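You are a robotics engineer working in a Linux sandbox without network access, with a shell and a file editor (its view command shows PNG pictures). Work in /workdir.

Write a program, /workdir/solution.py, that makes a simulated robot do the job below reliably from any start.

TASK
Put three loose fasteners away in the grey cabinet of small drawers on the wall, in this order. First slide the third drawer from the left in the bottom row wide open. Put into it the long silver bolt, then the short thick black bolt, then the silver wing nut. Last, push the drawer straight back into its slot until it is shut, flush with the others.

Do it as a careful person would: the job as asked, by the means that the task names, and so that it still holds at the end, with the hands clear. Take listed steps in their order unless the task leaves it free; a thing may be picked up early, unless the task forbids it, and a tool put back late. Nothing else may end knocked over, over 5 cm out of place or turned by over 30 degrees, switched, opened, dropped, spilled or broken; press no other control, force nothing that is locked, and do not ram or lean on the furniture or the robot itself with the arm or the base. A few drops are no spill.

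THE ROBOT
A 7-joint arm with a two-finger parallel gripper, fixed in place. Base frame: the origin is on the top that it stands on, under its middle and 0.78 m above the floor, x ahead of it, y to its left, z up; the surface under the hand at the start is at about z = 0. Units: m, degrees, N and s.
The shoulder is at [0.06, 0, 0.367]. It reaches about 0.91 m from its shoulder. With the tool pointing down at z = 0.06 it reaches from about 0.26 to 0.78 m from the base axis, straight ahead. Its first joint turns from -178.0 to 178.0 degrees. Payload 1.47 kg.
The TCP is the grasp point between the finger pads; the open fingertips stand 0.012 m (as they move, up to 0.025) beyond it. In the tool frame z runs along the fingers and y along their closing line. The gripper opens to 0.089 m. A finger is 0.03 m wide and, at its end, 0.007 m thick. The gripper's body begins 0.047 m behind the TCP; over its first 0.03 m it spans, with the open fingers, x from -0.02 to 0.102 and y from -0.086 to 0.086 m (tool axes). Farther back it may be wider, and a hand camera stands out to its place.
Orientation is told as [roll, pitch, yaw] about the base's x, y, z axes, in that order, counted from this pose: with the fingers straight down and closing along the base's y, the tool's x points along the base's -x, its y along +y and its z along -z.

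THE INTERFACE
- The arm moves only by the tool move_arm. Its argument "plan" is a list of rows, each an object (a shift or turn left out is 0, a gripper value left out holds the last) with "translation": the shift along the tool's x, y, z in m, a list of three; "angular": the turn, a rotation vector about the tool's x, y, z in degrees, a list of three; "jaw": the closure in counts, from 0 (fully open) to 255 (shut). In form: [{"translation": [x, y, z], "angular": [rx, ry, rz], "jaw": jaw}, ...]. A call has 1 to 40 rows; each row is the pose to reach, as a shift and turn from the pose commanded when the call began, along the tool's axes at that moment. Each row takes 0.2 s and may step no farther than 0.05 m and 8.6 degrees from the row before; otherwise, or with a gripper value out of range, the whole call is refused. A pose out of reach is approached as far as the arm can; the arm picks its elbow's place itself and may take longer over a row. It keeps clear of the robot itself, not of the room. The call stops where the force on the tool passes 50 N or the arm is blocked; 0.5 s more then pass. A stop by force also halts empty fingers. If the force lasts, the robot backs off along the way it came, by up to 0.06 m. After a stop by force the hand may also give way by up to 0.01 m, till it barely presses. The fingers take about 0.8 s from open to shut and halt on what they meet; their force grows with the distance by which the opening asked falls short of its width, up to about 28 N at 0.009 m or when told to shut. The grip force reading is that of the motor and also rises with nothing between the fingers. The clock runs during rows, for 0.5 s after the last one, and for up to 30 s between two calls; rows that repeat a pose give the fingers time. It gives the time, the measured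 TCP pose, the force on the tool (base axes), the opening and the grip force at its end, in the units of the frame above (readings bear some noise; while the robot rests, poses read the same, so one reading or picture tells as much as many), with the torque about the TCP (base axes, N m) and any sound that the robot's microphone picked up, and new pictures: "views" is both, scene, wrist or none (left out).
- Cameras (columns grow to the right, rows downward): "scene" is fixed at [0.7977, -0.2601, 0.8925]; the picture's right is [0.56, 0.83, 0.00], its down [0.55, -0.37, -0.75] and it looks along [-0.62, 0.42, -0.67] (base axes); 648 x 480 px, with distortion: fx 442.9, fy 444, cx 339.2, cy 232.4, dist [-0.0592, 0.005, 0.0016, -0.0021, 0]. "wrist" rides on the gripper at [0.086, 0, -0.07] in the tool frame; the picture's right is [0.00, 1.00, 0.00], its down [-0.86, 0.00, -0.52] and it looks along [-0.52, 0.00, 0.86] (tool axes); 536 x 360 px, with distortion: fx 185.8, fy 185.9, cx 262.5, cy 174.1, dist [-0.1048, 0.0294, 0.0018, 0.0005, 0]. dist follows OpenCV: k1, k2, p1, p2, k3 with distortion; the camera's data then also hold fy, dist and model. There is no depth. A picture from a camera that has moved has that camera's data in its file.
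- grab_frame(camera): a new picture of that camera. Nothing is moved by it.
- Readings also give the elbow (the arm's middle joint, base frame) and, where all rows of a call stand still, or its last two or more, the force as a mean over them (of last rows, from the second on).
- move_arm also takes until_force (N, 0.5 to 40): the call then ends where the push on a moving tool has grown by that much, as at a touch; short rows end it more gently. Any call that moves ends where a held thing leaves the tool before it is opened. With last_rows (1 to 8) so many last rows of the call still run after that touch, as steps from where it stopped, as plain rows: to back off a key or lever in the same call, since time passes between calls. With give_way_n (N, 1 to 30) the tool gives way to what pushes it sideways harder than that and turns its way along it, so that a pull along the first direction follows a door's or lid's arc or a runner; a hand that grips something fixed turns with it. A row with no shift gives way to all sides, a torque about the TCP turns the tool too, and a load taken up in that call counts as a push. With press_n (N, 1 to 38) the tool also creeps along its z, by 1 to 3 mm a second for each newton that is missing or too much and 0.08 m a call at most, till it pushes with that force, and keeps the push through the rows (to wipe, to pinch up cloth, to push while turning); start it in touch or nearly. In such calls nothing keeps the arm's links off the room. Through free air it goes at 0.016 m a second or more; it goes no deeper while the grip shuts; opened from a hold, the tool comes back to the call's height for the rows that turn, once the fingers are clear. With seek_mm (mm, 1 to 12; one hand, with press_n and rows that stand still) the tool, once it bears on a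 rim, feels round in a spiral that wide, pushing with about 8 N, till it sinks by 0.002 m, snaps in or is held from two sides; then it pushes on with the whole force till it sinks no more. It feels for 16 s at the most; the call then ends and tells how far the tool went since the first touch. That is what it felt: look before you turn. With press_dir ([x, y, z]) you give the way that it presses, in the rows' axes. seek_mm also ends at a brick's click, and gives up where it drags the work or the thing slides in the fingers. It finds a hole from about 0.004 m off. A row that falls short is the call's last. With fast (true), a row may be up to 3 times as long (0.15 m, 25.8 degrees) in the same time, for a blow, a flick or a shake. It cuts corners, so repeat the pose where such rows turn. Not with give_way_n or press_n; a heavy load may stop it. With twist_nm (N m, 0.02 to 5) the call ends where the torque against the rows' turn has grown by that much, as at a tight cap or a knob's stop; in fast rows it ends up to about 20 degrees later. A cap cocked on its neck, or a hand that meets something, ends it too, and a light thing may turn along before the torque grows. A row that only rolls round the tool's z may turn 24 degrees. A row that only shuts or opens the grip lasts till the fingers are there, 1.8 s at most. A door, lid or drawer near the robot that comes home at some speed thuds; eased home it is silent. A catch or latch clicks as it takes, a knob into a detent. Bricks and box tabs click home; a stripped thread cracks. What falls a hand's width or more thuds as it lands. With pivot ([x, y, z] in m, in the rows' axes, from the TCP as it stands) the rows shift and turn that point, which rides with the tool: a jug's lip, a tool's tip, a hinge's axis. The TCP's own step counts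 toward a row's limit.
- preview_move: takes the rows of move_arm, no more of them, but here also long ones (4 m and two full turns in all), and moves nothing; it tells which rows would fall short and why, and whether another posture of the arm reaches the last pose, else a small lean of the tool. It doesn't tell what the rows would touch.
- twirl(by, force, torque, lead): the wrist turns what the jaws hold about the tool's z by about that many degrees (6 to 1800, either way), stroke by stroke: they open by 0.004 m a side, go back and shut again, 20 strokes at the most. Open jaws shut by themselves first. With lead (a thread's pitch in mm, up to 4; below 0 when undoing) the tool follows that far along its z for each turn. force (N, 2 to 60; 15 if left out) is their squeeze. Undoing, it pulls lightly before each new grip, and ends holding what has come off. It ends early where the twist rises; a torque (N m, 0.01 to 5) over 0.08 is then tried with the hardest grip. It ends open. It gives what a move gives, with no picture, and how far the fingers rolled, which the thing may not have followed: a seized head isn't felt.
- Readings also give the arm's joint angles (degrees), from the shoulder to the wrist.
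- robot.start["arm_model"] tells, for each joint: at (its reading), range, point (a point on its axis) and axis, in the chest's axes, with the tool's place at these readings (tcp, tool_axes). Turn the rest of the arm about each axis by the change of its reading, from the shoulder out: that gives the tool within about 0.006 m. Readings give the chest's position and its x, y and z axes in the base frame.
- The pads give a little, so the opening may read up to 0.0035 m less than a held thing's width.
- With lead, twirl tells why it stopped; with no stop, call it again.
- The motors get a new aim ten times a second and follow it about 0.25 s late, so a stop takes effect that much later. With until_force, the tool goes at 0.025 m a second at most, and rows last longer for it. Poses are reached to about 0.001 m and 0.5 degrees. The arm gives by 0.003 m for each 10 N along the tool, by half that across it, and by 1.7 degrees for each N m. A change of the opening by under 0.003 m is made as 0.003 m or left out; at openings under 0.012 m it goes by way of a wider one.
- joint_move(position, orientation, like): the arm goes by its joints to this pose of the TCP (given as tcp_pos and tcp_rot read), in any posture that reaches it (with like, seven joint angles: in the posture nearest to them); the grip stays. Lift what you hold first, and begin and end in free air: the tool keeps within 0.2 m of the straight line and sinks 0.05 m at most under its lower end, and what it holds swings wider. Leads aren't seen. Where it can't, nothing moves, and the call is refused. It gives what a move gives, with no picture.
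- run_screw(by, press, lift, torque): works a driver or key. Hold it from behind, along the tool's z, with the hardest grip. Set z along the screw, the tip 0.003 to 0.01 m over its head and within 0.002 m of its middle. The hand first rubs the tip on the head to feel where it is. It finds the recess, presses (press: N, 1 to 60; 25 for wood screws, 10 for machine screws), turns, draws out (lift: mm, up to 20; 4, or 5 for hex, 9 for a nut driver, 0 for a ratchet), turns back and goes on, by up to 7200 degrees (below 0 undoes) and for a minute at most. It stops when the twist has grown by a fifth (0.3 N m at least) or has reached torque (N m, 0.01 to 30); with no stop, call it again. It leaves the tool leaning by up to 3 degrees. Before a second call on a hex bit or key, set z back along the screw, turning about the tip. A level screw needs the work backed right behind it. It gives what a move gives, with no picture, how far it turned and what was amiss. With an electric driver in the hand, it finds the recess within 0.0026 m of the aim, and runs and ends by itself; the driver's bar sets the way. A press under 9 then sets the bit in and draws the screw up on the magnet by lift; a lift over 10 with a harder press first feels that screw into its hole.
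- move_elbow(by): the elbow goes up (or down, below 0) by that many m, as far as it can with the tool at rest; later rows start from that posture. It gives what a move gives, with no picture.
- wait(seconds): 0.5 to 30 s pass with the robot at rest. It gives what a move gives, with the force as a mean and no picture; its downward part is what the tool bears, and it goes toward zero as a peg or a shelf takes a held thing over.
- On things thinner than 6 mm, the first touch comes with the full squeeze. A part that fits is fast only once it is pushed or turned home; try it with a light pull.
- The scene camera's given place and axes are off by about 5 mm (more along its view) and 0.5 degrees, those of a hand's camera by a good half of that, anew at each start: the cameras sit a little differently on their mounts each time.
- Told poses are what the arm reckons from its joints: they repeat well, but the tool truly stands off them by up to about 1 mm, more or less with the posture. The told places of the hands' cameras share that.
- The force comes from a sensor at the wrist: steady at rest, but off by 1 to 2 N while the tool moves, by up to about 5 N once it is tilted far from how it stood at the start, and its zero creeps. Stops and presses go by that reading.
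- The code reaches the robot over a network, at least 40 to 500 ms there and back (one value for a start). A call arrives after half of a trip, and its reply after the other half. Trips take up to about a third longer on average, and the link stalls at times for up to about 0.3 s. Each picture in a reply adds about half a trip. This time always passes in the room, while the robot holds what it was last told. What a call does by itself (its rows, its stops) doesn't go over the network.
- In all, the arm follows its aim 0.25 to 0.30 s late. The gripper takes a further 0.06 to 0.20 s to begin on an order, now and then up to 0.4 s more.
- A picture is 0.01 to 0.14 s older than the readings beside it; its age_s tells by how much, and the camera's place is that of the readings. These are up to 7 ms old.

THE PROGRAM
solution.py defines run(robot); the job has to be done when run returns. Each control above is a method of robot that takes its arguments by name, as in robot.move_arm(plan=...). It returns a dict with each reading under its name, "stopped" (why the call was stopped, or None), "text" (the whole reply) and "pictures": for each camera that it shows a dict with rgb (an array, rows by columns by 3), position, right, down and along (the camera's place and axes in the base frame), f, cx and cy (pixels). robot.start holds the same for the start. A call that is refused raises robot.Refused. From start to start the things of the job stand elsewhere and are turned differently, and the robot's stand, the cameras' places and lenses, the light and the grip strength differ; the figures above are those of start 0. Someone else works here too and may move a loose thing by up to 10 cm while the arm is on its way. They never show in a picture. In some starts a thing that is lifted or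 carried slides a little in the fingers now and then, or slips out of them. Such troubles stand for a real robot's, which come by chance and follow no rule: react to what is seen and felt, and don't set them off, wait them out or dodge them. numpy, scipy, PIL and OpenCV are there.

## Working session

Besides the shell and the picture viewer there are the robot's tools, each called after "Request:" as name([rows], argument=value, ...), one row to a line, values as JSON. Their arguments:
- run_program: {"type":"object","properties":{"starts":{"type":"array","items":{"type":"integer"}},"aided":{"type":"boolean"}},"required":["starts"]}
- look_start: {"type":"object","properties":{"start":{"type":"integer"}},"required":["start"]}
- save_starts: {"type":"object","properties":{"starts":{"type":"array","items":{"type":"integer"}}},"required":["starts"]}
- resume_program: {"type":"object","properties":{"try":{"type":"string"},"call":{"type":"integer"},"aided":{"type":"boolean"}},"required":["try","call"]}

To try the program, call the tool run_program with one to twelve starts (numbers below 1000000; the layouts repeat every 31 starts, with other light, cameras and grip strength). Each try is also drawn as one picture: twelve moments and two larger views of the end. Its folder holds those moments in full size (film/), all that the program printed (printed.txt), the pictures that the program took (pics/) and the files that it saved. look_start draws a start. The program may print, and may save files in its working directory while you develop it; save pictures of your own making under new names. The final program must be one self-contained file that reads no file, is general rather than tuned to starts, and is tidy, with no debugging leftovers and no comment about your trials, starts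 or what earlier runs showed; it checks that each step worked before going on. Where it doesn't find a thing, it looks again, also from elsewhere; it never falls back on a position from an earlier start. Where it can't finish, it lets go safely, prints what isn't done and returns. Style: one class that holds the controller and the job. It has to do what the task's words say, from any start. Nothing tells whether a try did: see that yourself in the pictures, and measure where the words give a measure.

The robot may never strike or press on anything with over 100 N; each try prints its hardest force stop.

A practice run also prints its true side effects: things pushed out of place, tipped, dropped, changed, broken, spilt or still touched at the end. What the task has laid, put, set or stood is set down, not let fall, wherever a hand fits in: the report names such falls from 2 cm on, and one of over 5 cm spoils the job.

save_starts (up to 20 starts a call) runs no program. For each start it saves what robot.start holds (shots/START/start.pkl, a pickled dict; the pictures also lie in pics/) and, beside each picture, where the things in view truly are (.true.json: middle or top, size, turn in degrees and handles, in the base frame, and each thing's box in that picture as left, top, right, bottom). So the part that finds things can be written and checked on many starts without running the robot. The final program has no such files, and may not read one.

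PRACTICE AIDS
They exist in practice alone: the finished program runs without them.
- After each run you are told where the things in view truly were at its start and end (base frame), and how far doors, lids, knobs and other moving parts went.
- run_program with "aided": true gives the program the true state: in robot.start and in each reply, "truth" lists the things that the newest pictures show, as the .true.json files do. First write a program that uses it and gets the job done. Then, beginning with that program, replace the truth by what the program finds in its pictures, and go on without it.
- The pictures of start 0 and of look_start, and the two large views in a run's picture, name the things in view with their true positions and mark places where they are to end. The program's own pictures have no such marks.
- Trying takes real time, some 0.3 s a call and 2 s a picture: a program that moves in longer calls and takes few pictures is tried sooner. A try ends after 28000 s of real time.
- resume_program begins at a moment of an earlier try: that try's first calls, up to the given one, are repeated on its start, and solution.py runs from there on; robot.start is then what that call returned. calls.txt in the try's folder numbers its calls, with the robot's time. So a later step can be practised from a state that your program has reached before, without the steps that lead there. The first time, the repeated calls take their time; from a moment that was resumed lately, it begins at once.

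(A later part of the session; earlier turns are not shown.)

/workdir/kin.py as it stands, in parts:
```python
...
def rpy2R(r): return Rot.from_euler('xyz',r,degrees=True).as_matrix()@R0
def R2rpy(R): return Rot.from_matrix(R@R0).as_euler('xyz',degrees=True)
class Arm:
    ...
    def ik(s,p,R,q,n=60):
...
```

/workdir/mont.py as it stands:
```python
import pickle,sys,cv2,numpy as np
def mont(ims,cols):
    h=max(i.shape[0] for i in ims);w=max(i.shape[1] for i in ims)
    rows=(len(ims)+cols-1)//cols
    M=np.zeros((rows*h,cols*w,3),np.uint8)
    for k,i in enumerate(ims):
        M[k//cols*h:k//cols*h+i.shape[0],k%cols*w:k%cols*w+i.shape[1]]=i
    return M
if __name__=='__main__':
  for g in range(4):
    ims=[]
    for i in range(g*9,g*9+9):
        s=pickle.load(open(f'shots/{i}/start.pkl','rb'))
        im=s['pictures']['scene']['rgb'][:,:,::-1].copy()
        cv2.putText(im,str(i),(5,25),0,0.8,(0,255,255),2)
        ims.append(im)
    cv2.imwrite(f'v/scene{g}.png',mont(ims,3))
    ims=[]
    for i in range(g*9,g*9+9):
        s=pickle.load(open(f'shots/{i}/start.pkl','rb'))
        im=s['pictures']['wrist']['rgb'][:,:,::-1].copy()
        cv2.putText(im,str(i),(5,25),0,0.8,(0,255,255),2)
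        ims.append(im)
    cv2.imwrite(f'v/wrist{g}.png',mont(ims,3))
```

```bash
cd /workdir; cat > explib.py <<'E'
import pickle
class X:
    def __init__(s,robot):
        s.r=robot; s.st=robot.start; s.arm=Arm(robot.start) if 'arm_model' in robot.start else None; s.log=[]; s.note(robot.start,'start')
    def note(s,rep,tag=''):
        s.last=rep; s.p=np.array(rep['tcp_pos']); s.R=rpy2R(rep['tcp_rot']); s.q=np.radians(rep['joint angles'])
        s.log.append((tag,rep)); print('---',tag,rep['text'].replace('\n',' | '))
        return rep
    def save(s): pickle.dump(s.log,open('log.pkl','wb'))
    def frame(s):
        d=[t for t in s.st['truth'] if t['name'].startswith('bottom third')][0]
        Y=-np.array(d['axis']);Y/=np.linalg.norm(Y);Z=np.array([0,0,1.]);s.C=np.c_[np.cross(Y,Z),Y,Z]
        s.o=np.array(d['handles'][0]);s.o[2]=0
    def W(s,*p): return s.o+s.C@np.array(p)
    def line(s,p,R=None,step=.04,jaw=None,tag='',**k):
        R=s.R if R is None else R
        d=s.R.T@(p-s.p); w=Rot.from_matrix(s.R.T@R).as_rotvec(degrees=True)
        n=max(1,int(np.ceil(max(np.linalg.norm(d)/step,np.linalg.norm(w)/8))))
        plan=[{'translation':(d*i/n).tolist(),'angular':(w*i/n).tolist()} for i in range(1,n+1)]
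        if jaw is not None: plan[0]['jaw']=jaw
        return s.note(s.r.move_arm(plan=plan,**k),tag)
    def jaw(s,j,**k): return s.note(s.r.move_arm(plan=[{'jaw':j}],**k),'jaw')
    def jm(s,p,R,tag=''):
        az=np.arctan2(p[1],p[0]-.06); best=None
        for j7 in (-2,0,2):
          for j5 in (-1.2,0,1.2):
            q=s.arm.ik(p,R,np.array([az,-.2,0,1.6,j5,1.4,j7]))
            if q is not None:
                c=abs(q[2])+.3*abs(q[4])+.1*np.abs(q-s.q).sum()
                if best is None or c<best[0]: best=(c,q)
        print('like',np.degrees(best[1]).round())
        return s.note(s.r.joint_move(position=p.tolist(),orientation=R2rpy(R).tolist(),like=np.degrees(best[1]).tolist()),tag)
    def pic(s,cam,tag=''):
        rep=s.r.grab_frame(camera=cam); s.log.append((tag,rep)); print('pic',tag,list(rep.keys())); return rep
def axes(z,x):
    z=np.array(z,float);z/=np.linalg.norm(z);x=np.array(x,float);x-=z*(x@z);x/=np.linalg.norm(x)
    return np.c_[x,np.cross(z,x),z]
E
cat > e1.py <<'E'
def run(robot):
    s=X(robot); s.frame()
    try:
        def fw(pitch): 
            a=np.radians(pitch); return s.C@axes([0,np.cos(a),-np.sin(a)],[0,0,1])
        s.jm(s.W(-.05,-.25,.42),fw(20),'view1')
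        s.pic('wrist','v1'); s.pic('scene','v1')
        s.line(s.W(0,-.12,.30),fw(10),views='both',tag='v2')
        s.line(s.W(0,-.05,.28),fw(10),views='both',tag='v3')
        s.line(s.W(0,-.03,.265),fw(0),views='both',tag='v4')
        s.line(s.W(0,-.04,.35),fw(30),views='both',tag='v5')
        s.line(s.W(-.1,-.05,.37),s.C@axes([.7,.7,-.0],[0,0,1]),views='both',tag='v6')
        s.line(s.W(-.22,-.05,.36),s.C@axes([1,.5,-.0],[0,0,1]),views='both',tag='v7')
        s.line(s.W(-.1,-.25,.42),fw(40),views='both',tag='v8')
        c=s.st['pictures']['scene']
        p=c['position']+.36*c['along']+.12*c['down']
        h=np.array([c['along'][0],c['along'][1],0])
        s.jm(p,axes([0,0,-1],c['right']),'g1'); s.pic('scene','g1')
        s.jaw(220,views='both')
        s.line(p,axes([0,0,-1],h),views='both',tag='g2')
        s.jaw(0,views='both')
    finally: s.save()
E
cat kin.py explib.py e1.py > solution.py
```

```text
(no output)
```

Request:
run_program(starts=[27], aided=true)

```text
start 27: the program ran to its end; ended at 30 s after 15 calls; force stops 0; side effects: none; picture: runs/004_start27/film.png
truly, at the start (base frame, m): bottom third small parts cabinet drawer middle [0.518, 0.551, 0.249], slid to 0.0 (shut 0.0, open 0.125); bolt middle [0.529, 0.069, 0.009], turned -64.0 degrees; black bolt middle [0.595, 0.059, 0.008], turned -89.0 degrees; wing nut middle [0.606, -0.055, 0.01], turned -75.0 degrees; drill lever middle [0.195, 0.286, 0.263], turned to -0.0 degrees (shut 0.0, open 72.0)
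truly, at the end (base frame, m): bottom third small parts cabinet drawer middle [0.518, 0.551, 0.249], slid to 0.0 (shut 0.0, open 0.125); bolt middle [0.529, 0.069, 0.009], turned -64.0 degrees; black bolt middle [0.595, 0.059, 0.008], turned -89.0 degrees; wing nut middle [0.606, -0.055, 0.01], turned -75.0 degrees
truly, parts that move: bottom third small parts cabinet drawer slides from 0 (shut) to 125 (open) mm: 0 at the start, 0 to 0 on the way, 0 at the end; drill lever turns from 0 (shut) to 72 (open) degrees: -0 at the start, -0 to -0 on the way, -0 at the end; second second small parts cabinet drawer slides from 0 (shut) to 125 (open) mm: 0 at the start, 0 to 0 on the way, 0 at the end; second third small parts cabinet drawer slides from 0 (shut) to 125 (open) mm: 0 at the start, 0 to 0 on the way, 0 at the end; top second small parts cabinet drawer slides from 0 (shut) to 125 (open) mm: 0 at the start, 0 to 0 on the way, 0 at the end; top third small parts cabinet drawer slides from 0 (shut) to 125 (open) mm: 0 at the start, 0 to 0 on the way, 0 at the end; third second small parts cabinet drawer slides from 0 (shut) to 125 (open) mm: 0 at the start, 0 to 0 on the way, 0 at the end; third third small parts cabinet drawer slides from 0 (shut) to 125 (open) mm: 0 at the start, 0 to 0 on the way, 0 at the end
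ne
--- v8 time_s: 20.3 | tcp_pos: [0.4177, 0.2183, 0.4194] | tcp_rot: [0.0, 50.2, -90.0] | contact_force: [0.0, 0.5, 0.0] | torque: [-0.04, 0.01, -0.01] | width: 0.0888 | gripper_force: 0.0 | joint angles: [-101.1, 46.4, 123.7, 139.4, 10.3, 46.4, -71.2] | elbow: [0.0661, -0.1969, 0.5899] | joints allow a turn about the tool's z of: [270.0, -160.0] | the forearm leant on something, up to 11 N | chest position: [0.0001, -0.0001, 0.367] | chest axes: [[1.0, -0.0001, 0.0], [0.0001, 1.0, 0.0], [0.0, 0.0, 1.0]] | stops so far: 2
like [-37.  13.   4.  71.  -1.  96. -43.]
--- g1 time_s: 23.5 | tcp_pos: [0.4991, -0.2912, 0.5065] | tcp_rot: [0.1, 0.0, -169.6] | contact_force: [0.1, 0.1, -0.2] | torque: [0.0, 0.02, 0.0] | width: 0.0888 | gripper_force: 0.1 | joint angles: [-36.3, 13.3, 3.5, 70.7, -0.9, 96.0, -43.4] | elbow: [0.157, -0.0671, 0.6399] | chest position: [0.0001, -0.0001, 0.367] | chest axes: [[1.0, 0.0, 0.0], [0.0, 1.0, 0.0], [0.0, 0.0, 1.0]] | stops so far: 2
pic g1 ['stopped', 'text', 'taken', 'truth', 'pictures']
--- jaw time_s: 25.2 | tcp_pos: [0.4991, -0.2913, 0.5057] | tcp_rot: [0.1, -0.1, -169.6] | contact_force: [0.2, 0.0, -0.2] | mean force: [0.1, 0.11, -0.1] | torque: [0.0, 0.02, 0.01] | width: 0.0115 | gripper_force: 0.2 | joint angles: [-36.4, 13.3, 3.6, 70.8, -0.9, 96.0, -43.4] | elbow: [0.157, -0.0679, 0.64] | joints allow a turn about the tool's z of: [220.0, -130.0] | chest position: [0.0001, -0.0001, 0.367] | chest axes: [[1.0, 0.0, 0.0], [0.0, 1.0, 0.0], [0.0, 0.0, 1.0]] | stops so far: 2
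--- g2 time_s: 28.3 | tcp_pos: [0.4999, -0.2912, 0.5071] | tcp_rot: [0.1, 0.0, -79.4] | contact_force: [0.0, 0.0, 0.1] | torque: [0.0, -0.02, 0.01] | width: 0.0115 | gripper_force: 0.0 | joint angles: [-41.9, 13.6, 10.5, 70.4, -2.4, 96.1, -132.5] | elbow: [0.1553, -0.072, 0.6399] | joints allow a turn about the tool's z of: [310.0, -40.0] | chest position: [0.0001, -0.0001, 0.367] | chest axes: [[1.0, 0.0, 0.0], [0.0, 1.0, 0.0], [0.0, 0.0, 1.0]] | stops so far: 2
--- jaw time_s: 30.4 | tcp_pos: [0.5, -0.2912, 0.5068] | tcp_rot: [0.1, 0.0, -79.5] | contact_force: [0.0, 0.0, 0.0] | mean force: [0.06, 0.03, 0.01] | torque: [0.0, -0.01, 0.0] | width: 0.0888 | gripper_force: 0.1 | joint angles: [-41.9, 13.6, 10.4, 70.4, -2.4, 96.1, -132.5] | elbow: [0.1553, -0.072, 0.6399] | joints allow a turn about the tool's z of: [310.0, -40.0] | chest position: [0.0001, -0.0001, 0.367] | chest axes: [[1.0, 0.0, 0.0], [0.0, 1.0, 0.0], [0.0, 0.0, 1.0]] | stops so far: 2
```

```bash
cd /workdir; ls -R runs/004_start27; cat runs/004_start27/calls.txt | cut -c1-250; cut -c1-620 runs/004_start27/printed.txt
```

```text
runs/004_start27:
calls.txt
film
film.png
log.pkl
pics
printed.txt
solution.py

runs/004_start27/film:
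00_0s.png
01_6s.png
02_8s.png
03_10s.png
04_12s.png
05_13s.png
06_18s.png
07_20s.png
08_24s.png
09_25s.png
10_30s.png
11_30s.png

runs/004_start27/pics:
000_scene.json
000_scene.png
000_wrist.json
000_wrist.png
003_wrist.json
003_wrist.png
004_scene.json
004_scene.png
005_scene.json
005_scene.png
005_wrist.json
005_wrist.png
006_scene.json
006_scene.png
006_wrist.json
006_wrist.png
007_scene.json
007_scene.png
007_wrist.json
007_wrist.png
008_scene.json
008_scene.png
008_wrist.json
008_wrist.png
009_scene.json
009_scene.png
009_wrist.json
009_wrist.png
010_scene.json
010_scene.png
010_wrist.json
010_wrist.png
011_scene.json
011_scene.png
011_wrist.json
011_wrist.png
013_scene.json
013_scene.png
014_scene.json
014_scene.png
014_wrist.json
014_wrist.png
015_scene.json
015_scene.png
015_wrist.json
015_wrist.png
016_scene.json
016_scene.png
016_wrist.json
016_wrist.png
1 5.8 s joint_move
2 5.9 s grab_frame
3 6.0 s grab_frame
4 8.4 s move_arm
5 9.6 s move_arm
6 11.6 s move_arm
7 13.1 s move_arm
8 17.1 s move_arm
9 18.1 s move_arm
10 20.3 s move_arm
11 23.5 s joint_move
12 23.6 s grab_frame
13 25.2 s move_arm
14 28.3 s move_arm
15 30.4 s move_arm
--- start time_s: 0.0 | tcp_pos: [0.319, -0.0283, 0.5485] | tcp_rot: [0.0, 0.0, 0.0] | contact_force: [0.0, 0.0, 0.0] | torque: [0.0, 0.0, 0.0] | width: 0.0888 | gripper_force: 0.0 | joint angles: [-76.7, -50.5, 30.7, 109.0, 25.7, 114.9, 135.5] | elbow: [0.041, 0.1981, 0.5881] | chest position: [0.0001, -0.0001, 0.367] | chest axes: [[1.0, 0.0, 0.0], [0.0, 1.0, 0.0], [0.0, 0.0, 1.0]]
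like [  17.   -8.  -16.  131.   72.   77. -121.]
--- view1 time_s: 5.8 | tcp_pos: [0.4676, 0.2181, 0.4199] | tcp_rot: [-0.5, 70.1, -90.4] | contact_force: [0.0, 0.4, -0.1] | torque: [-0.01, -0.01, -0.03] | width: 0.0888 | gripper_force: 0.0 | joint angles: [10.4, -7.5, -9.9, 130.7, 72.2, 78.2, -121.2] | elbow: [0.0739, -0.0071, 0.664] | chest position: [0.0001, -0.0001, 0.367] | chest axes: [[1.0, 0.0, 0.0], [0.0, 1.0, 0.0], [0.0, 0.0, 1.0]]
pic v1 ['stopped', 'text', 'taken', 'truth', 'pictures']
pic v1 ['stopped', 'text', 'taken', 'truth', 'pictures']
--- v2 time_s: 8.4 | tcp_pos: [0.5192, 0.3467, 0.3003] | tcp_rot: [1.5, 79.9, -88.4] | contact_force: [-0.1, 0.4, 0.0] | torque: [-0.02, -0.02, -0.05] | width: 0.0888 | gripper_force: 0.1 | joint angles: [22.2, 21.1, -7.4, 120.7, 97.2, 74.8, -141.2] | elbow: [0.205, 0.0522, 0.6219] | joints allow a turn about the tool's z of: [310.0, -30.0] | chest position: [0.0001, -0.0001, 0.367] | chest axes: [[1.0, 0.0, 0.0], [0.0, 1.0, 0.0], [0.0, 0.0, 1.0]]
--- v3 time_s: 9.6 | tcp_pos: [0.5183, 0.4183, 0.2807] | tcp_rot: [0.9, 80.0, -89.3] | contact_force: [-0.1, 0.5, 0.0] | torque: [0.0, -0.01, -0.04] | width: 0.0888 | gripper_force: 0.0 | joint angles: [26.9, 26.9, -2.9, 115.1, 104.1, 68.2, -142.4] | elbow: [0.2211, 0.079, 0.6049] | joints allow a turn about the tool's z of: [310.0, -30.0] | chest position: [0.0001, -0.0001, 0.367] | chest axes: [[1.0, 0.0001, 0.0], [-0.0001, 1.0, 0.0], [0.0, 0.0, 1.0]]
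--- v4 time_s: 11.6 | tcp_pos: [0.5178, 0.4387, 0.2646] | tcp_rot: [-105.1, 89.8, 164.9] | contact_force: [0.1, 0.4, 0.0] | torque: [0.0, -0.02, -0.02] | width: 0.0888 | gripper_force: 0.1 | joint angles: [24.6, 35.1, 0.0, 112.3, 111.1, 77.1, -149.6] | elbow: [0.252, 0.0882, 0.577] | joints allow a turn about the tool's z of: [320.0, -20.0] | chest position: [0.0001, -0.0001, 0.367] | chest axes: [[1.0, 0.0, 0.0], [0.0, 1.0, 0.0], [0.0, 0.0, 1.0]]
--- v5 time_s: 13.1 | tcp_pos: [0.5182, 0.4278, 0.3498] | tcp_rot: [0.1, 59.7, -90.2] | contact_force: [0.1, 0.3, 0.0] | torque: [-0.02, 0.0, -0.01] | width: 0.0888 | gripper_force: 0.0 | joint angles: [34.7, 15.1, -4.5, 110.6, 79.4, 50.1, -113.0] | elbow: [0.1671, 0.069, 0.636] | joints allow a turn about the tool's z of: [280.0, -60.0] | chest position: [0.0001, -0.0001, 0.367] | chest axes: [[1.0, 0.0, 0.0], [0.0, 1.0, 0.0], [0.0, 0.0, 1.0]]
--- v6 time_s: 17.1 | tcp_pos: [0.4449, 0.4152, 0.3727] | tcp_rot: [13.1, 85.1, -114.1] | contact_force: [0.0, 0.5, 0.0] | torque: [-0.01, -0.03, -0.08] | width: 0.0888 | gripper_force: 0.0 | joint angles: [-23.4, 66.6, 85.3, 145.4, 5.7, -66.2, -69.5] | elbow: [0.3289, -0.06, 0.4791] | joints allow a turn about the tool's z of: [300.0, -170.0] | the forearm leant on something, up to 35 N | chest position: [0.0001, -0.0001, 0.367] | chest axes: [[1.0, 0.0001, 0.0], [-0.0001, 1.0, 0.0], [0.0, 0.0, 1.0]] | stops so far: 1 | stopped in row 7: the arm was blocked; the commanded pose is now the measured one
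--- v7 time_s: 18.1 | tcp_pos: [0.4507, 0.4099, 0.3736] | tcp_rot: [16.2, 85.3, -113.6] | contact_force: [-0.2, 0.6, 0.1] | torque: [-0.03, -0.02, -0.09] | width: 0.0888 | gripper_force: 0.0 | joint angles: [-22.2, 66.0, 84.8, 144.8, 6.7, -69.1, -69.1] | elbow: [0.3291, -0.054, 0.482] | joints allow a turn about the tool's z of: [300.0, -170.0] | the forearm leant on something, up to 33 N | chest position: [0.0001, -0.0001, 0.367] | chest axes: [[1.0, 0.0001, 0.0], [-0.0001, 1.0, 0.0], [0.0, 0.0, 1.0]] | stops so far: 2 | stopped in row 2: the arm was blocked (forearm on something outside); the commanded pose is 
--- v8 time_s: 20.3 | tcp_pos: [0.4177, 0.2183, 0.4194] | tcp_rot: [0.0, 50.2, -90.0] | contact_force: [0.0, 0.5, 0.0] | torque: [-0.04, 0.01, -0.01] | width: 0.0888 | gripper_force: 0.0 | joint angles: [-101.1, 46.4, 123.7, 139.4, 10.3, 46.4, -71.2] | elbow: [0.0661, -0.1969, 0.5899] | joints allow a turn about the tool's z of: [270.0, -160.0] | the forearm leant on something, up to 11 N | chest position: [0.0001, -0.0001, 0.367] | chest axes: [[1.0, -0.0001, 0.0], [0.0001, 1.0, 0.0], [0.0, 0.0, 1.0]] | stops so far: 2
like [-37.  13.   4.  71.  -1.  96. -43.]
--- g1 time_s: 23.5 | tcp_pos: [0.4991, -0.2912, 0.5065] | tcp_rot: [0.1, 0.0, -169.6] | contact_force: [0.1, 0.1, -0.2] | torque: [0.0, 0.02, 0.0] | width: 0.0888 | gripper_force: 0.1 | joint angles: [-36.3, 13.3, 3.5, 70.7, -0.9, 96.0, -43.4] | elbow: [0.157, -0.0671, 0.6399] | chest position: [0.0001, -0.0001, 0.367] | chest axes: [[1.0, 0.0, 0.0], [0.0, 1.0, 0.0], [0.0, 0.0, 1.0]] | stops so far: 2
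pic g1 ['stopped', 'text', 'taken', 'truth', 'pictures']
--- jaw time_s: 25.2 | tcp_pos: [0.4991, -0.2913, 0.5057] | tcp_rot: [0.1, -0.1, -169.6] | contact_force: [0.2, 0.0, -0.2] | mean force: [0.1, 0.11, -0.1] | torque: [0.0, 0.02, 0.01] | width: 0.0115 | gripper_force: 0.2 | joint angles: [-36.4, 13.3, 3.6, 70.8, -0.9, 96.0, -43.4] | elbow: [0.157, -0.0679, 0.64] | joints allow a turn about the tool's z of: [220.0, -130.0] | chest position: [0.0001, -0.0001, 0.367] | chest axes: [[1.0, 0.0, 0.0], [0.0, 1.0, 0.0], [0.0, 0.0, 1.0]] | stops so far: 2
--- g2 time_s: 28.3 | tcp_pos: [0.4999, -0.2912, 0.5071] | tcp_rot: [0.1, 0.0, -79.4] | contact_force: [0.0, 0.0, 0.1] | torque: [0.0, -0.02, 0.01] | width: 0.0115 | gripper_force: 0.0 | joint angles: [-41.9, 13.6, 10.5, 70.4, -2.4, 96.1, -132.5] | elbow: [0.1553, -0.072, 0.6399] | joints allow a turn about the tool's z of: [310.0, -40.0] | chest position: [0.0001, -0.0001, 0.367] | chest axes: [[1.0, 0.0, 0.0], [0.0, 1.0, 0.0], [0.0, 0.0, 1.0]] | stops so far: 2
--- jaw time_s: 30.4 | tcp_pos: [0.5, -0.2912, 0.5068] | tcp_rot: [0.1, 0.0, -79.5] | contact_force: [0.0, 0.0, 0.0] | mean force: [0.06, 0.03, 0.01] | torque: [0.0, -0.01, 0.0] | width: 0.0888 | gripper_force: 0.1 | joint angles: [-41.9, 13.6, 10.4, 70.4, -2.4, 96.1, -132.5] | elbow: [0.1553, -0.072, 0.6399] | joints allow a turn about the tool's z of: [310.0, -40.0] | chest position: [0.0001, -0.0001, 0.367] | chest axes: [[1.0, 0.0, 0.0], [0.0, 1.0, 0.0], [0.0, 0.0, 1.0]] | stops so far: 2
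```

View /workdir/runs/004_start27/film.png

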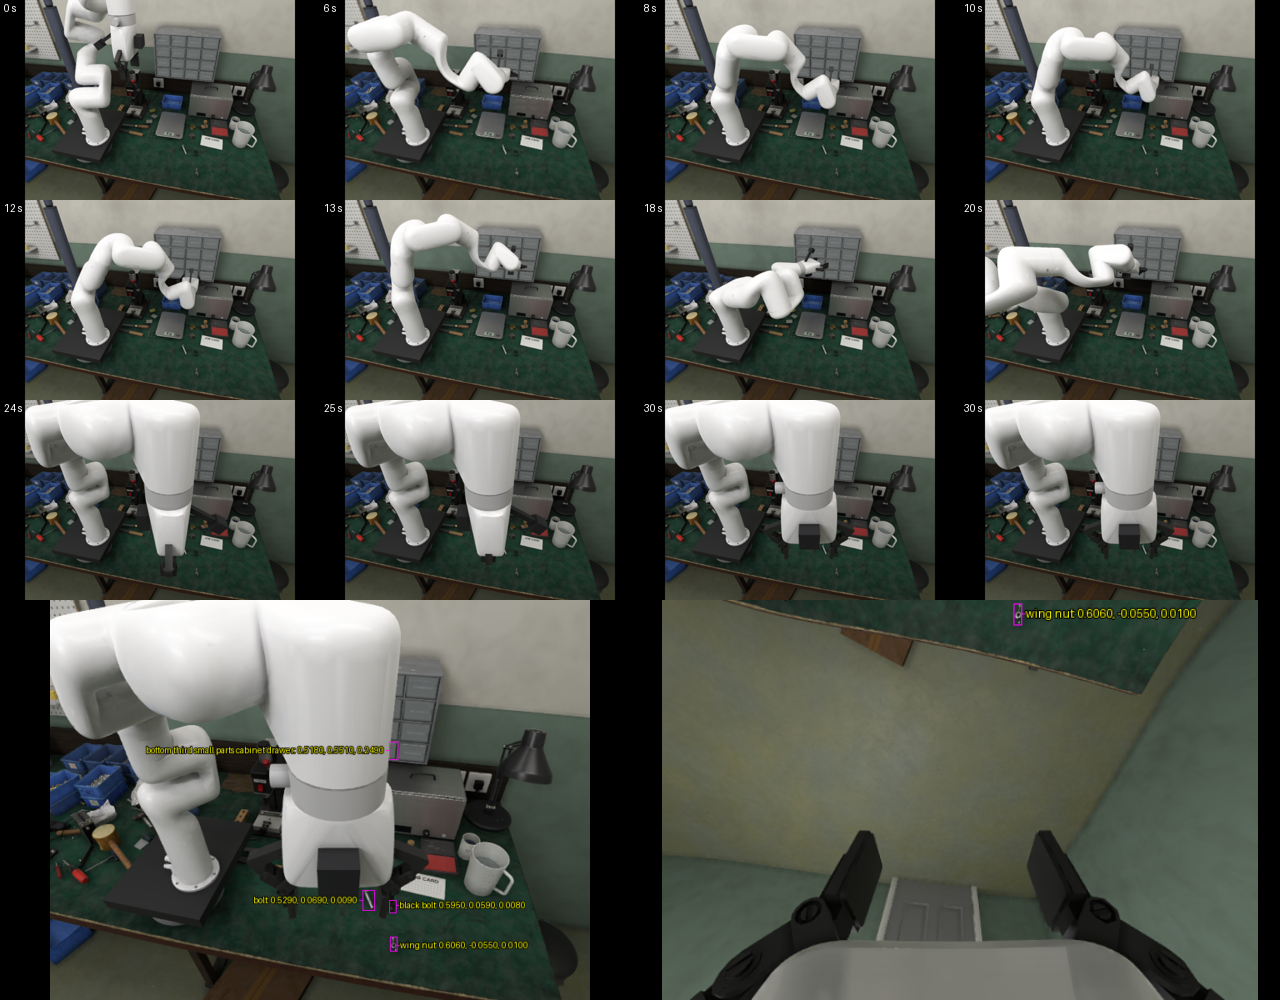

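```bash
cd /workdir; cat > mm.py <<'E'
import sys,cv2
from mont import mont
out,cols,sc=sys.argv[1],int(sys.argv[2]),float(sys.argv[3])
ims=[]
for f in sys.argv[4:]:
    im=cv2.imread(f); im=cv2.resize(im,None,fx=sc,fy=sc,interpolation=cv2.INTER_CUBIC)
    cv2.putText(im,'/'.join(f.split('/')[-3::2]),(5,15),0,0.5,(0,255,255),1); ims.append(im)
cv2.imwrite(out,mont(ims,cols))
E
P=runs/004_start27/pics; python3 mm.py v/a.png 2 1.8 $P/003_wrist.png $P/005_wrist.png $P/006_wrist.png $P/007_wrist.png $P/008_wrist.png $P/009_wrist.png
```

```text
(no output)
```

View /workdir/v/a.png

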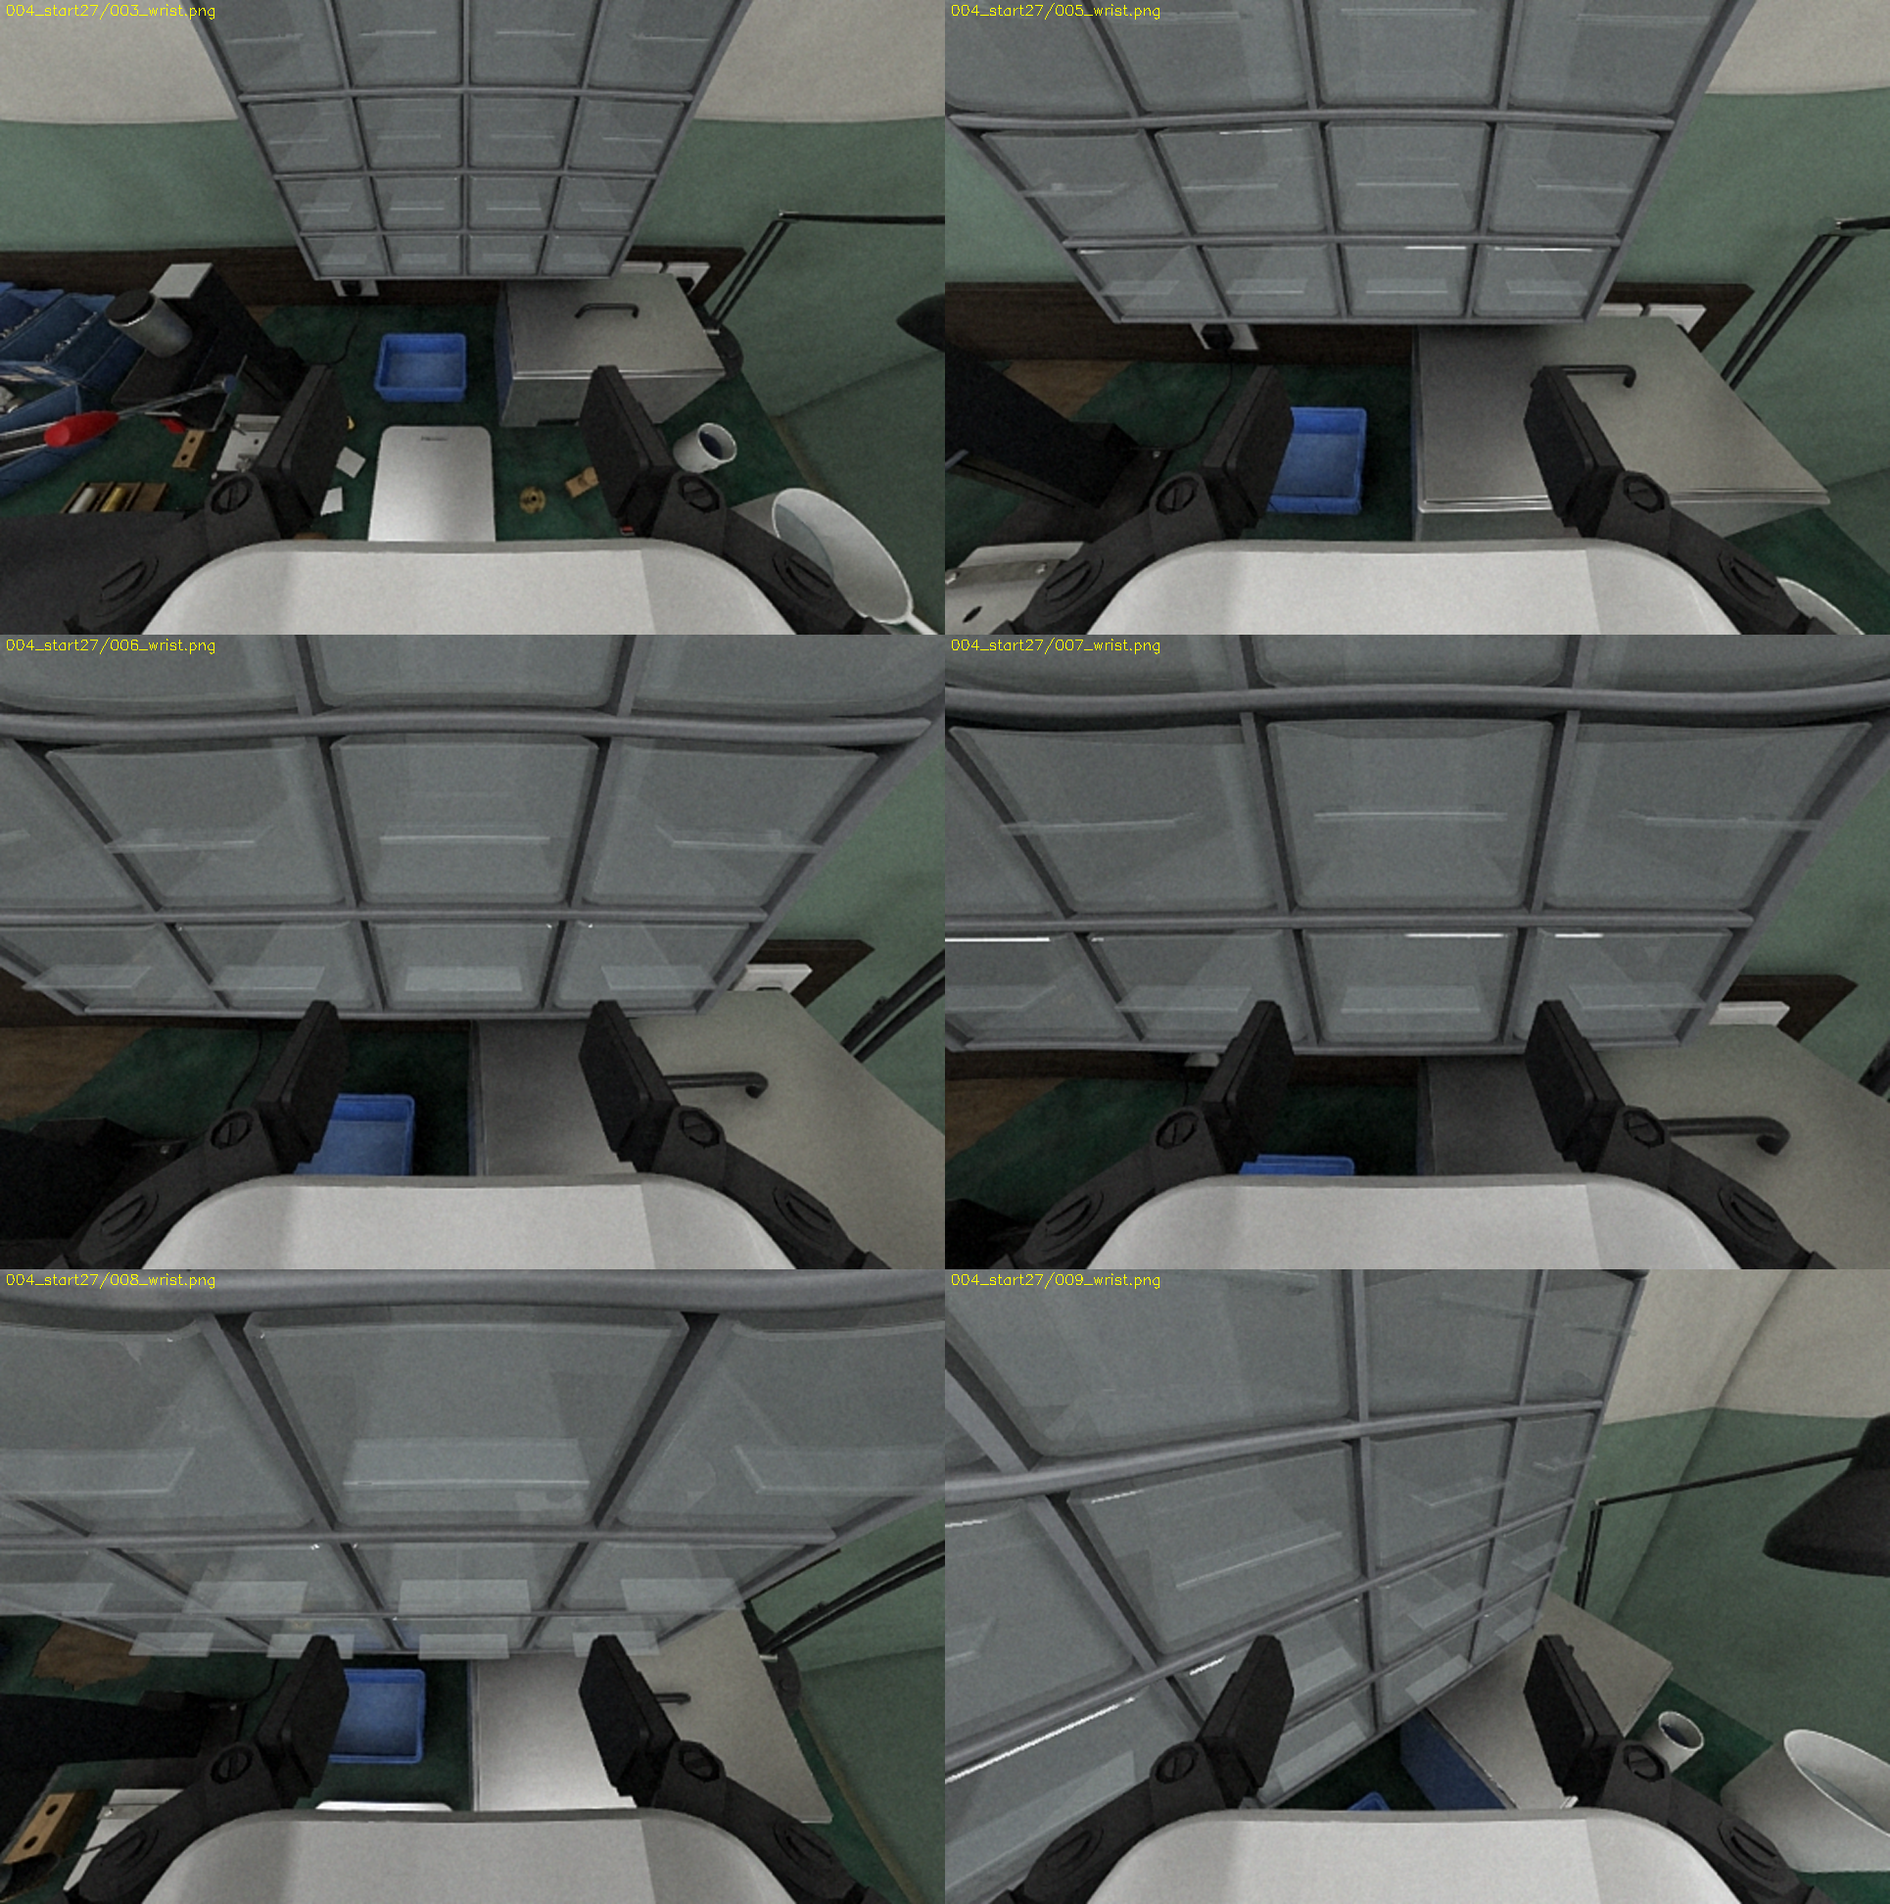

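```bash
cd /workdir; cat > cam.py <<'E'
import numpy as np,cv2,json,pickle
class Cam:
    def __init__(s,d):
        s.rgb=np.asarray(d['rgb']); s.o=np.array(d['position'],float)
        M=np.array([d['right'],d['down'],d['along']],float); U,_,V=np.linalg.svd(M); s.M=U@V
        s.f=np.array([d['f'],d.get('fy',d['f'])]); s.c=np.array([d['cx'],d['cy']]); s.k=np.array(d.get('dist',[0]*5),float)
    def proj(s,P):
        v=(np.asarray(P)-s.o)@s.M.T; z=np.maximum(v[...,2],1e-3); x=v[...,0]/z;y=v[...,1]/z
        r=x*x+y*y;k1,k2,p1,p2,k3=s.k;g=1+r*(k1+r*(k2+r*k3))
        u=np.stack([x*g+2*p1*x*y+p2*(r+2*x*x),y*g+p1*(r+2*y*y)+2*p2*x*y],-1)*s.f+s.c
        u[(v[...,2]<0.01)|(r>4)]=-1e4
        return u
    def warp(s,P,img=None):
        u=s.proj(P).astype(np.float32)
        return cv2.remap(s.rgb if img is None else img,u[...,0],u[...,1],cv2.INTER_CUBIC)
def load(path):
    d=json.load(open(path+'.json'));d['rgb']=cv2.imread(path+'.png')[:,:,::-1].copy();return Cam(d)
def truthframe(things):
    d=[t for t in things if t['name'].startswith('bottom third')][0]
    Y=-np.array(d['axis']);Y/=np.linalg.norm(Y);Z=np.array([0,0,1.]);C=np.c_[np.cross(Y,Z),Y,Z]
    o=np.array(d['handles'][0])-np.array(d['axis'])*d['now'];o[2]=0
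    return o,C
E
cat > t1.py <<'E'
from cam import *
from mont import mont
o=np.array([.518,.468,0]);C=np.eye(3)
ims=[]
for n in ('003_wrist','005_wrist','006_wrist','007_wrist','008_wrist','000_scene'):
    c=load('runs/004_start27/pics/'+n)
    X,Z=np.meshgrid(np.arange(-.27,.17,.0005),np.arange(.53,.19,-.0005))
    im=c.warp(o+np.stack([X,X*0+.008,Z],-1))[:,:,::-1].copy()
    im=cv2.convertScaleAbs(im,alpha=2,beta=-60)
    for x in np.arange(-2.5,2)*.097:
        for z in .249+np.arange(-.5,4)*.073: cv2.drawMarker(im,(int((x+.27)/.0005),int((.53-z)/.0005)),(0,0,255),0,8)
    ims.append(im)
cv2.imwrite('v/a.png',mont(ims,2))
E
python3 t1.py
```

```text
(no output)
```

View /workdir/v/a.png

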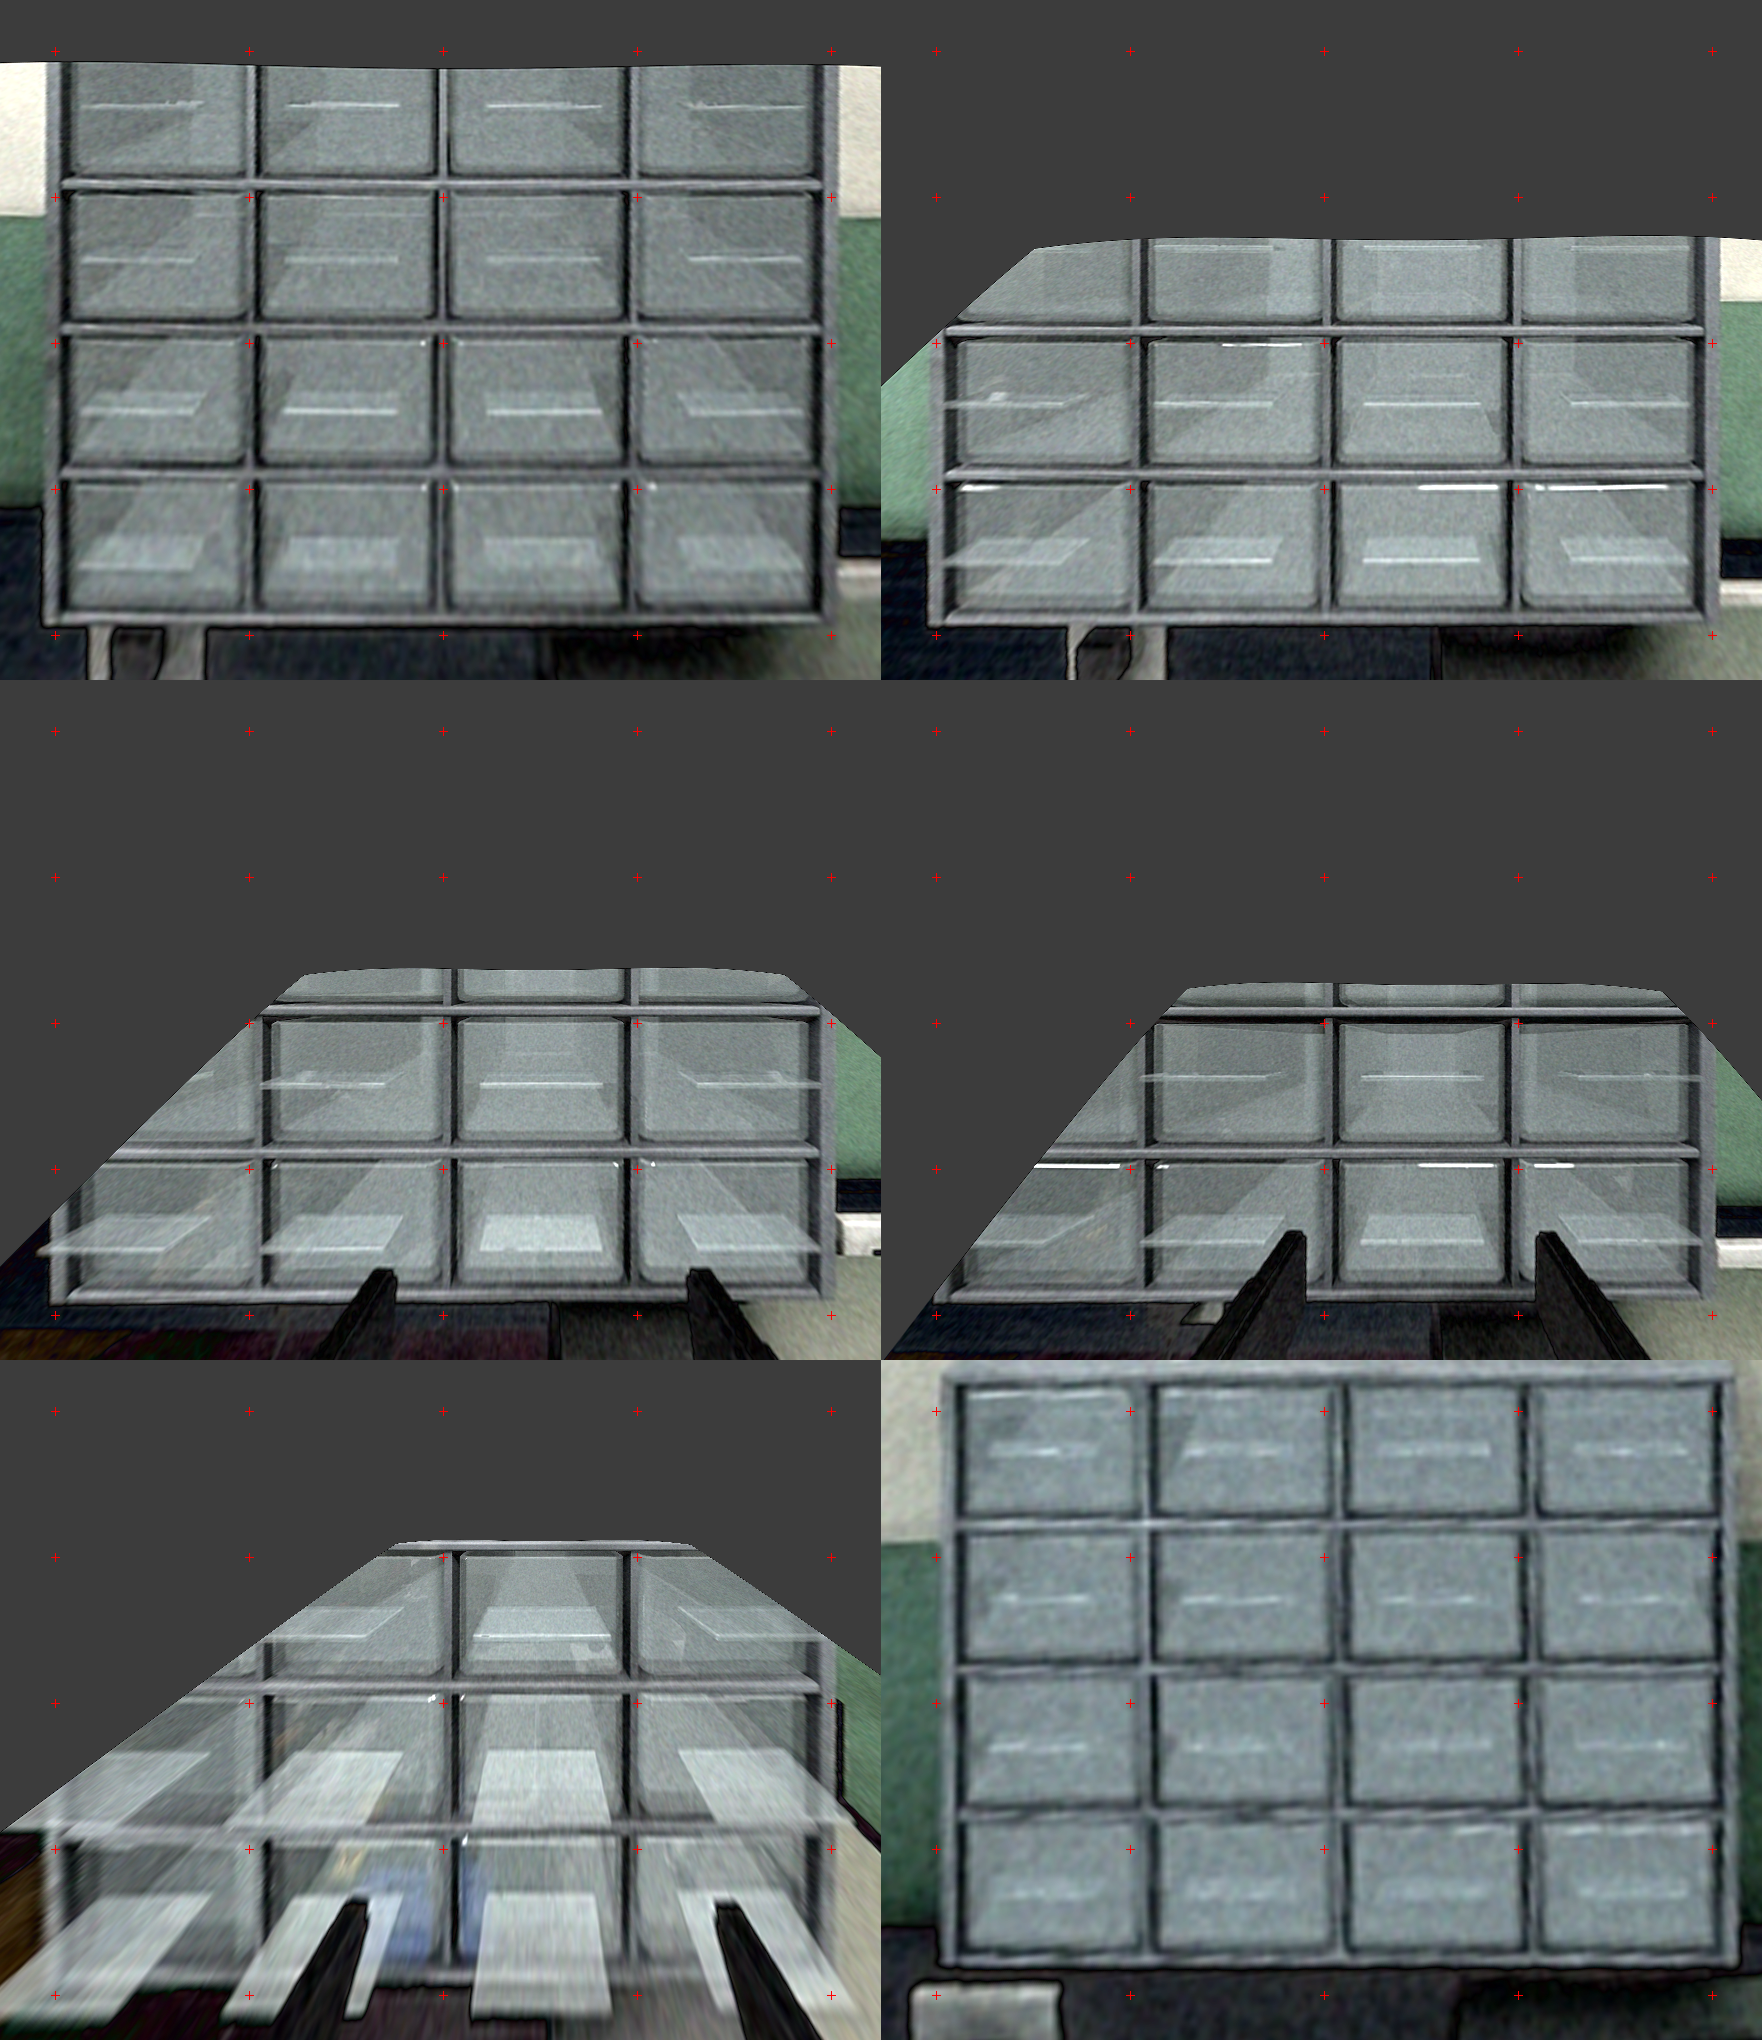

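```bash
cd /workdir; cat > t2.py <<'E'
from cam import *
from kin import *
from mont import mont
import sys
# rectify the gripper onto its own tool planes from start pictures
ims=[]
for i,pl in ((22,'xz'),(9,'xz'),(25,'xz'),(23,'yz'),(20,'yz'),(26,'yz')):
    s=pickle.load(open(f'shots/{i}/start.pkl','rb'));c=Cam(s['pictures']['scene']);R=rpy2R(s['tcp_rot']);p=np.array(s['tcp_pos'])
    A,Z=np.meshgrid(np.arange(-.15,.15,.0005),np.arange(-.3,.05,.0005))
    P=p+A[...,None]*R[:,0 if pl=='xz' else 1]+Z[...,None]*R[:,2]
    im=cv2.convertScaleAbs(c.warp(P)[:,:,::-1].copy(),alpha=1.3)
    print(i,R.T@(c.o-p))
    for a in np.arange(-.14,.15,.02):
        for z in np.arange(-.3,.05,.02): cv2.circle(im,(int(round((a+.15)/.0005)),int(round((z+.3)/.0005))),3 if abs(a)<1e-6 or abs(z)<1e-6 else 1,(0,0,255),-1)
    ims.append(im)
cv2.imwrite('v/a.png',mont(ims,3))
E
python3 t2.py
```

```text
22 [ 0.0007     -0.64173075 -0.26942044]
9 [-0.34747675 -0.55563246 -0.27867707]
25 [ 0.4146206  -0.44742508 -0.28651953]
23 [-0.64928421 -0.2939     -0.27686721]
20 [-0.83119422  0.1681748  -0.18620676]
26 [ 0.70750332 -0.28776561 -0.3259    ]
```

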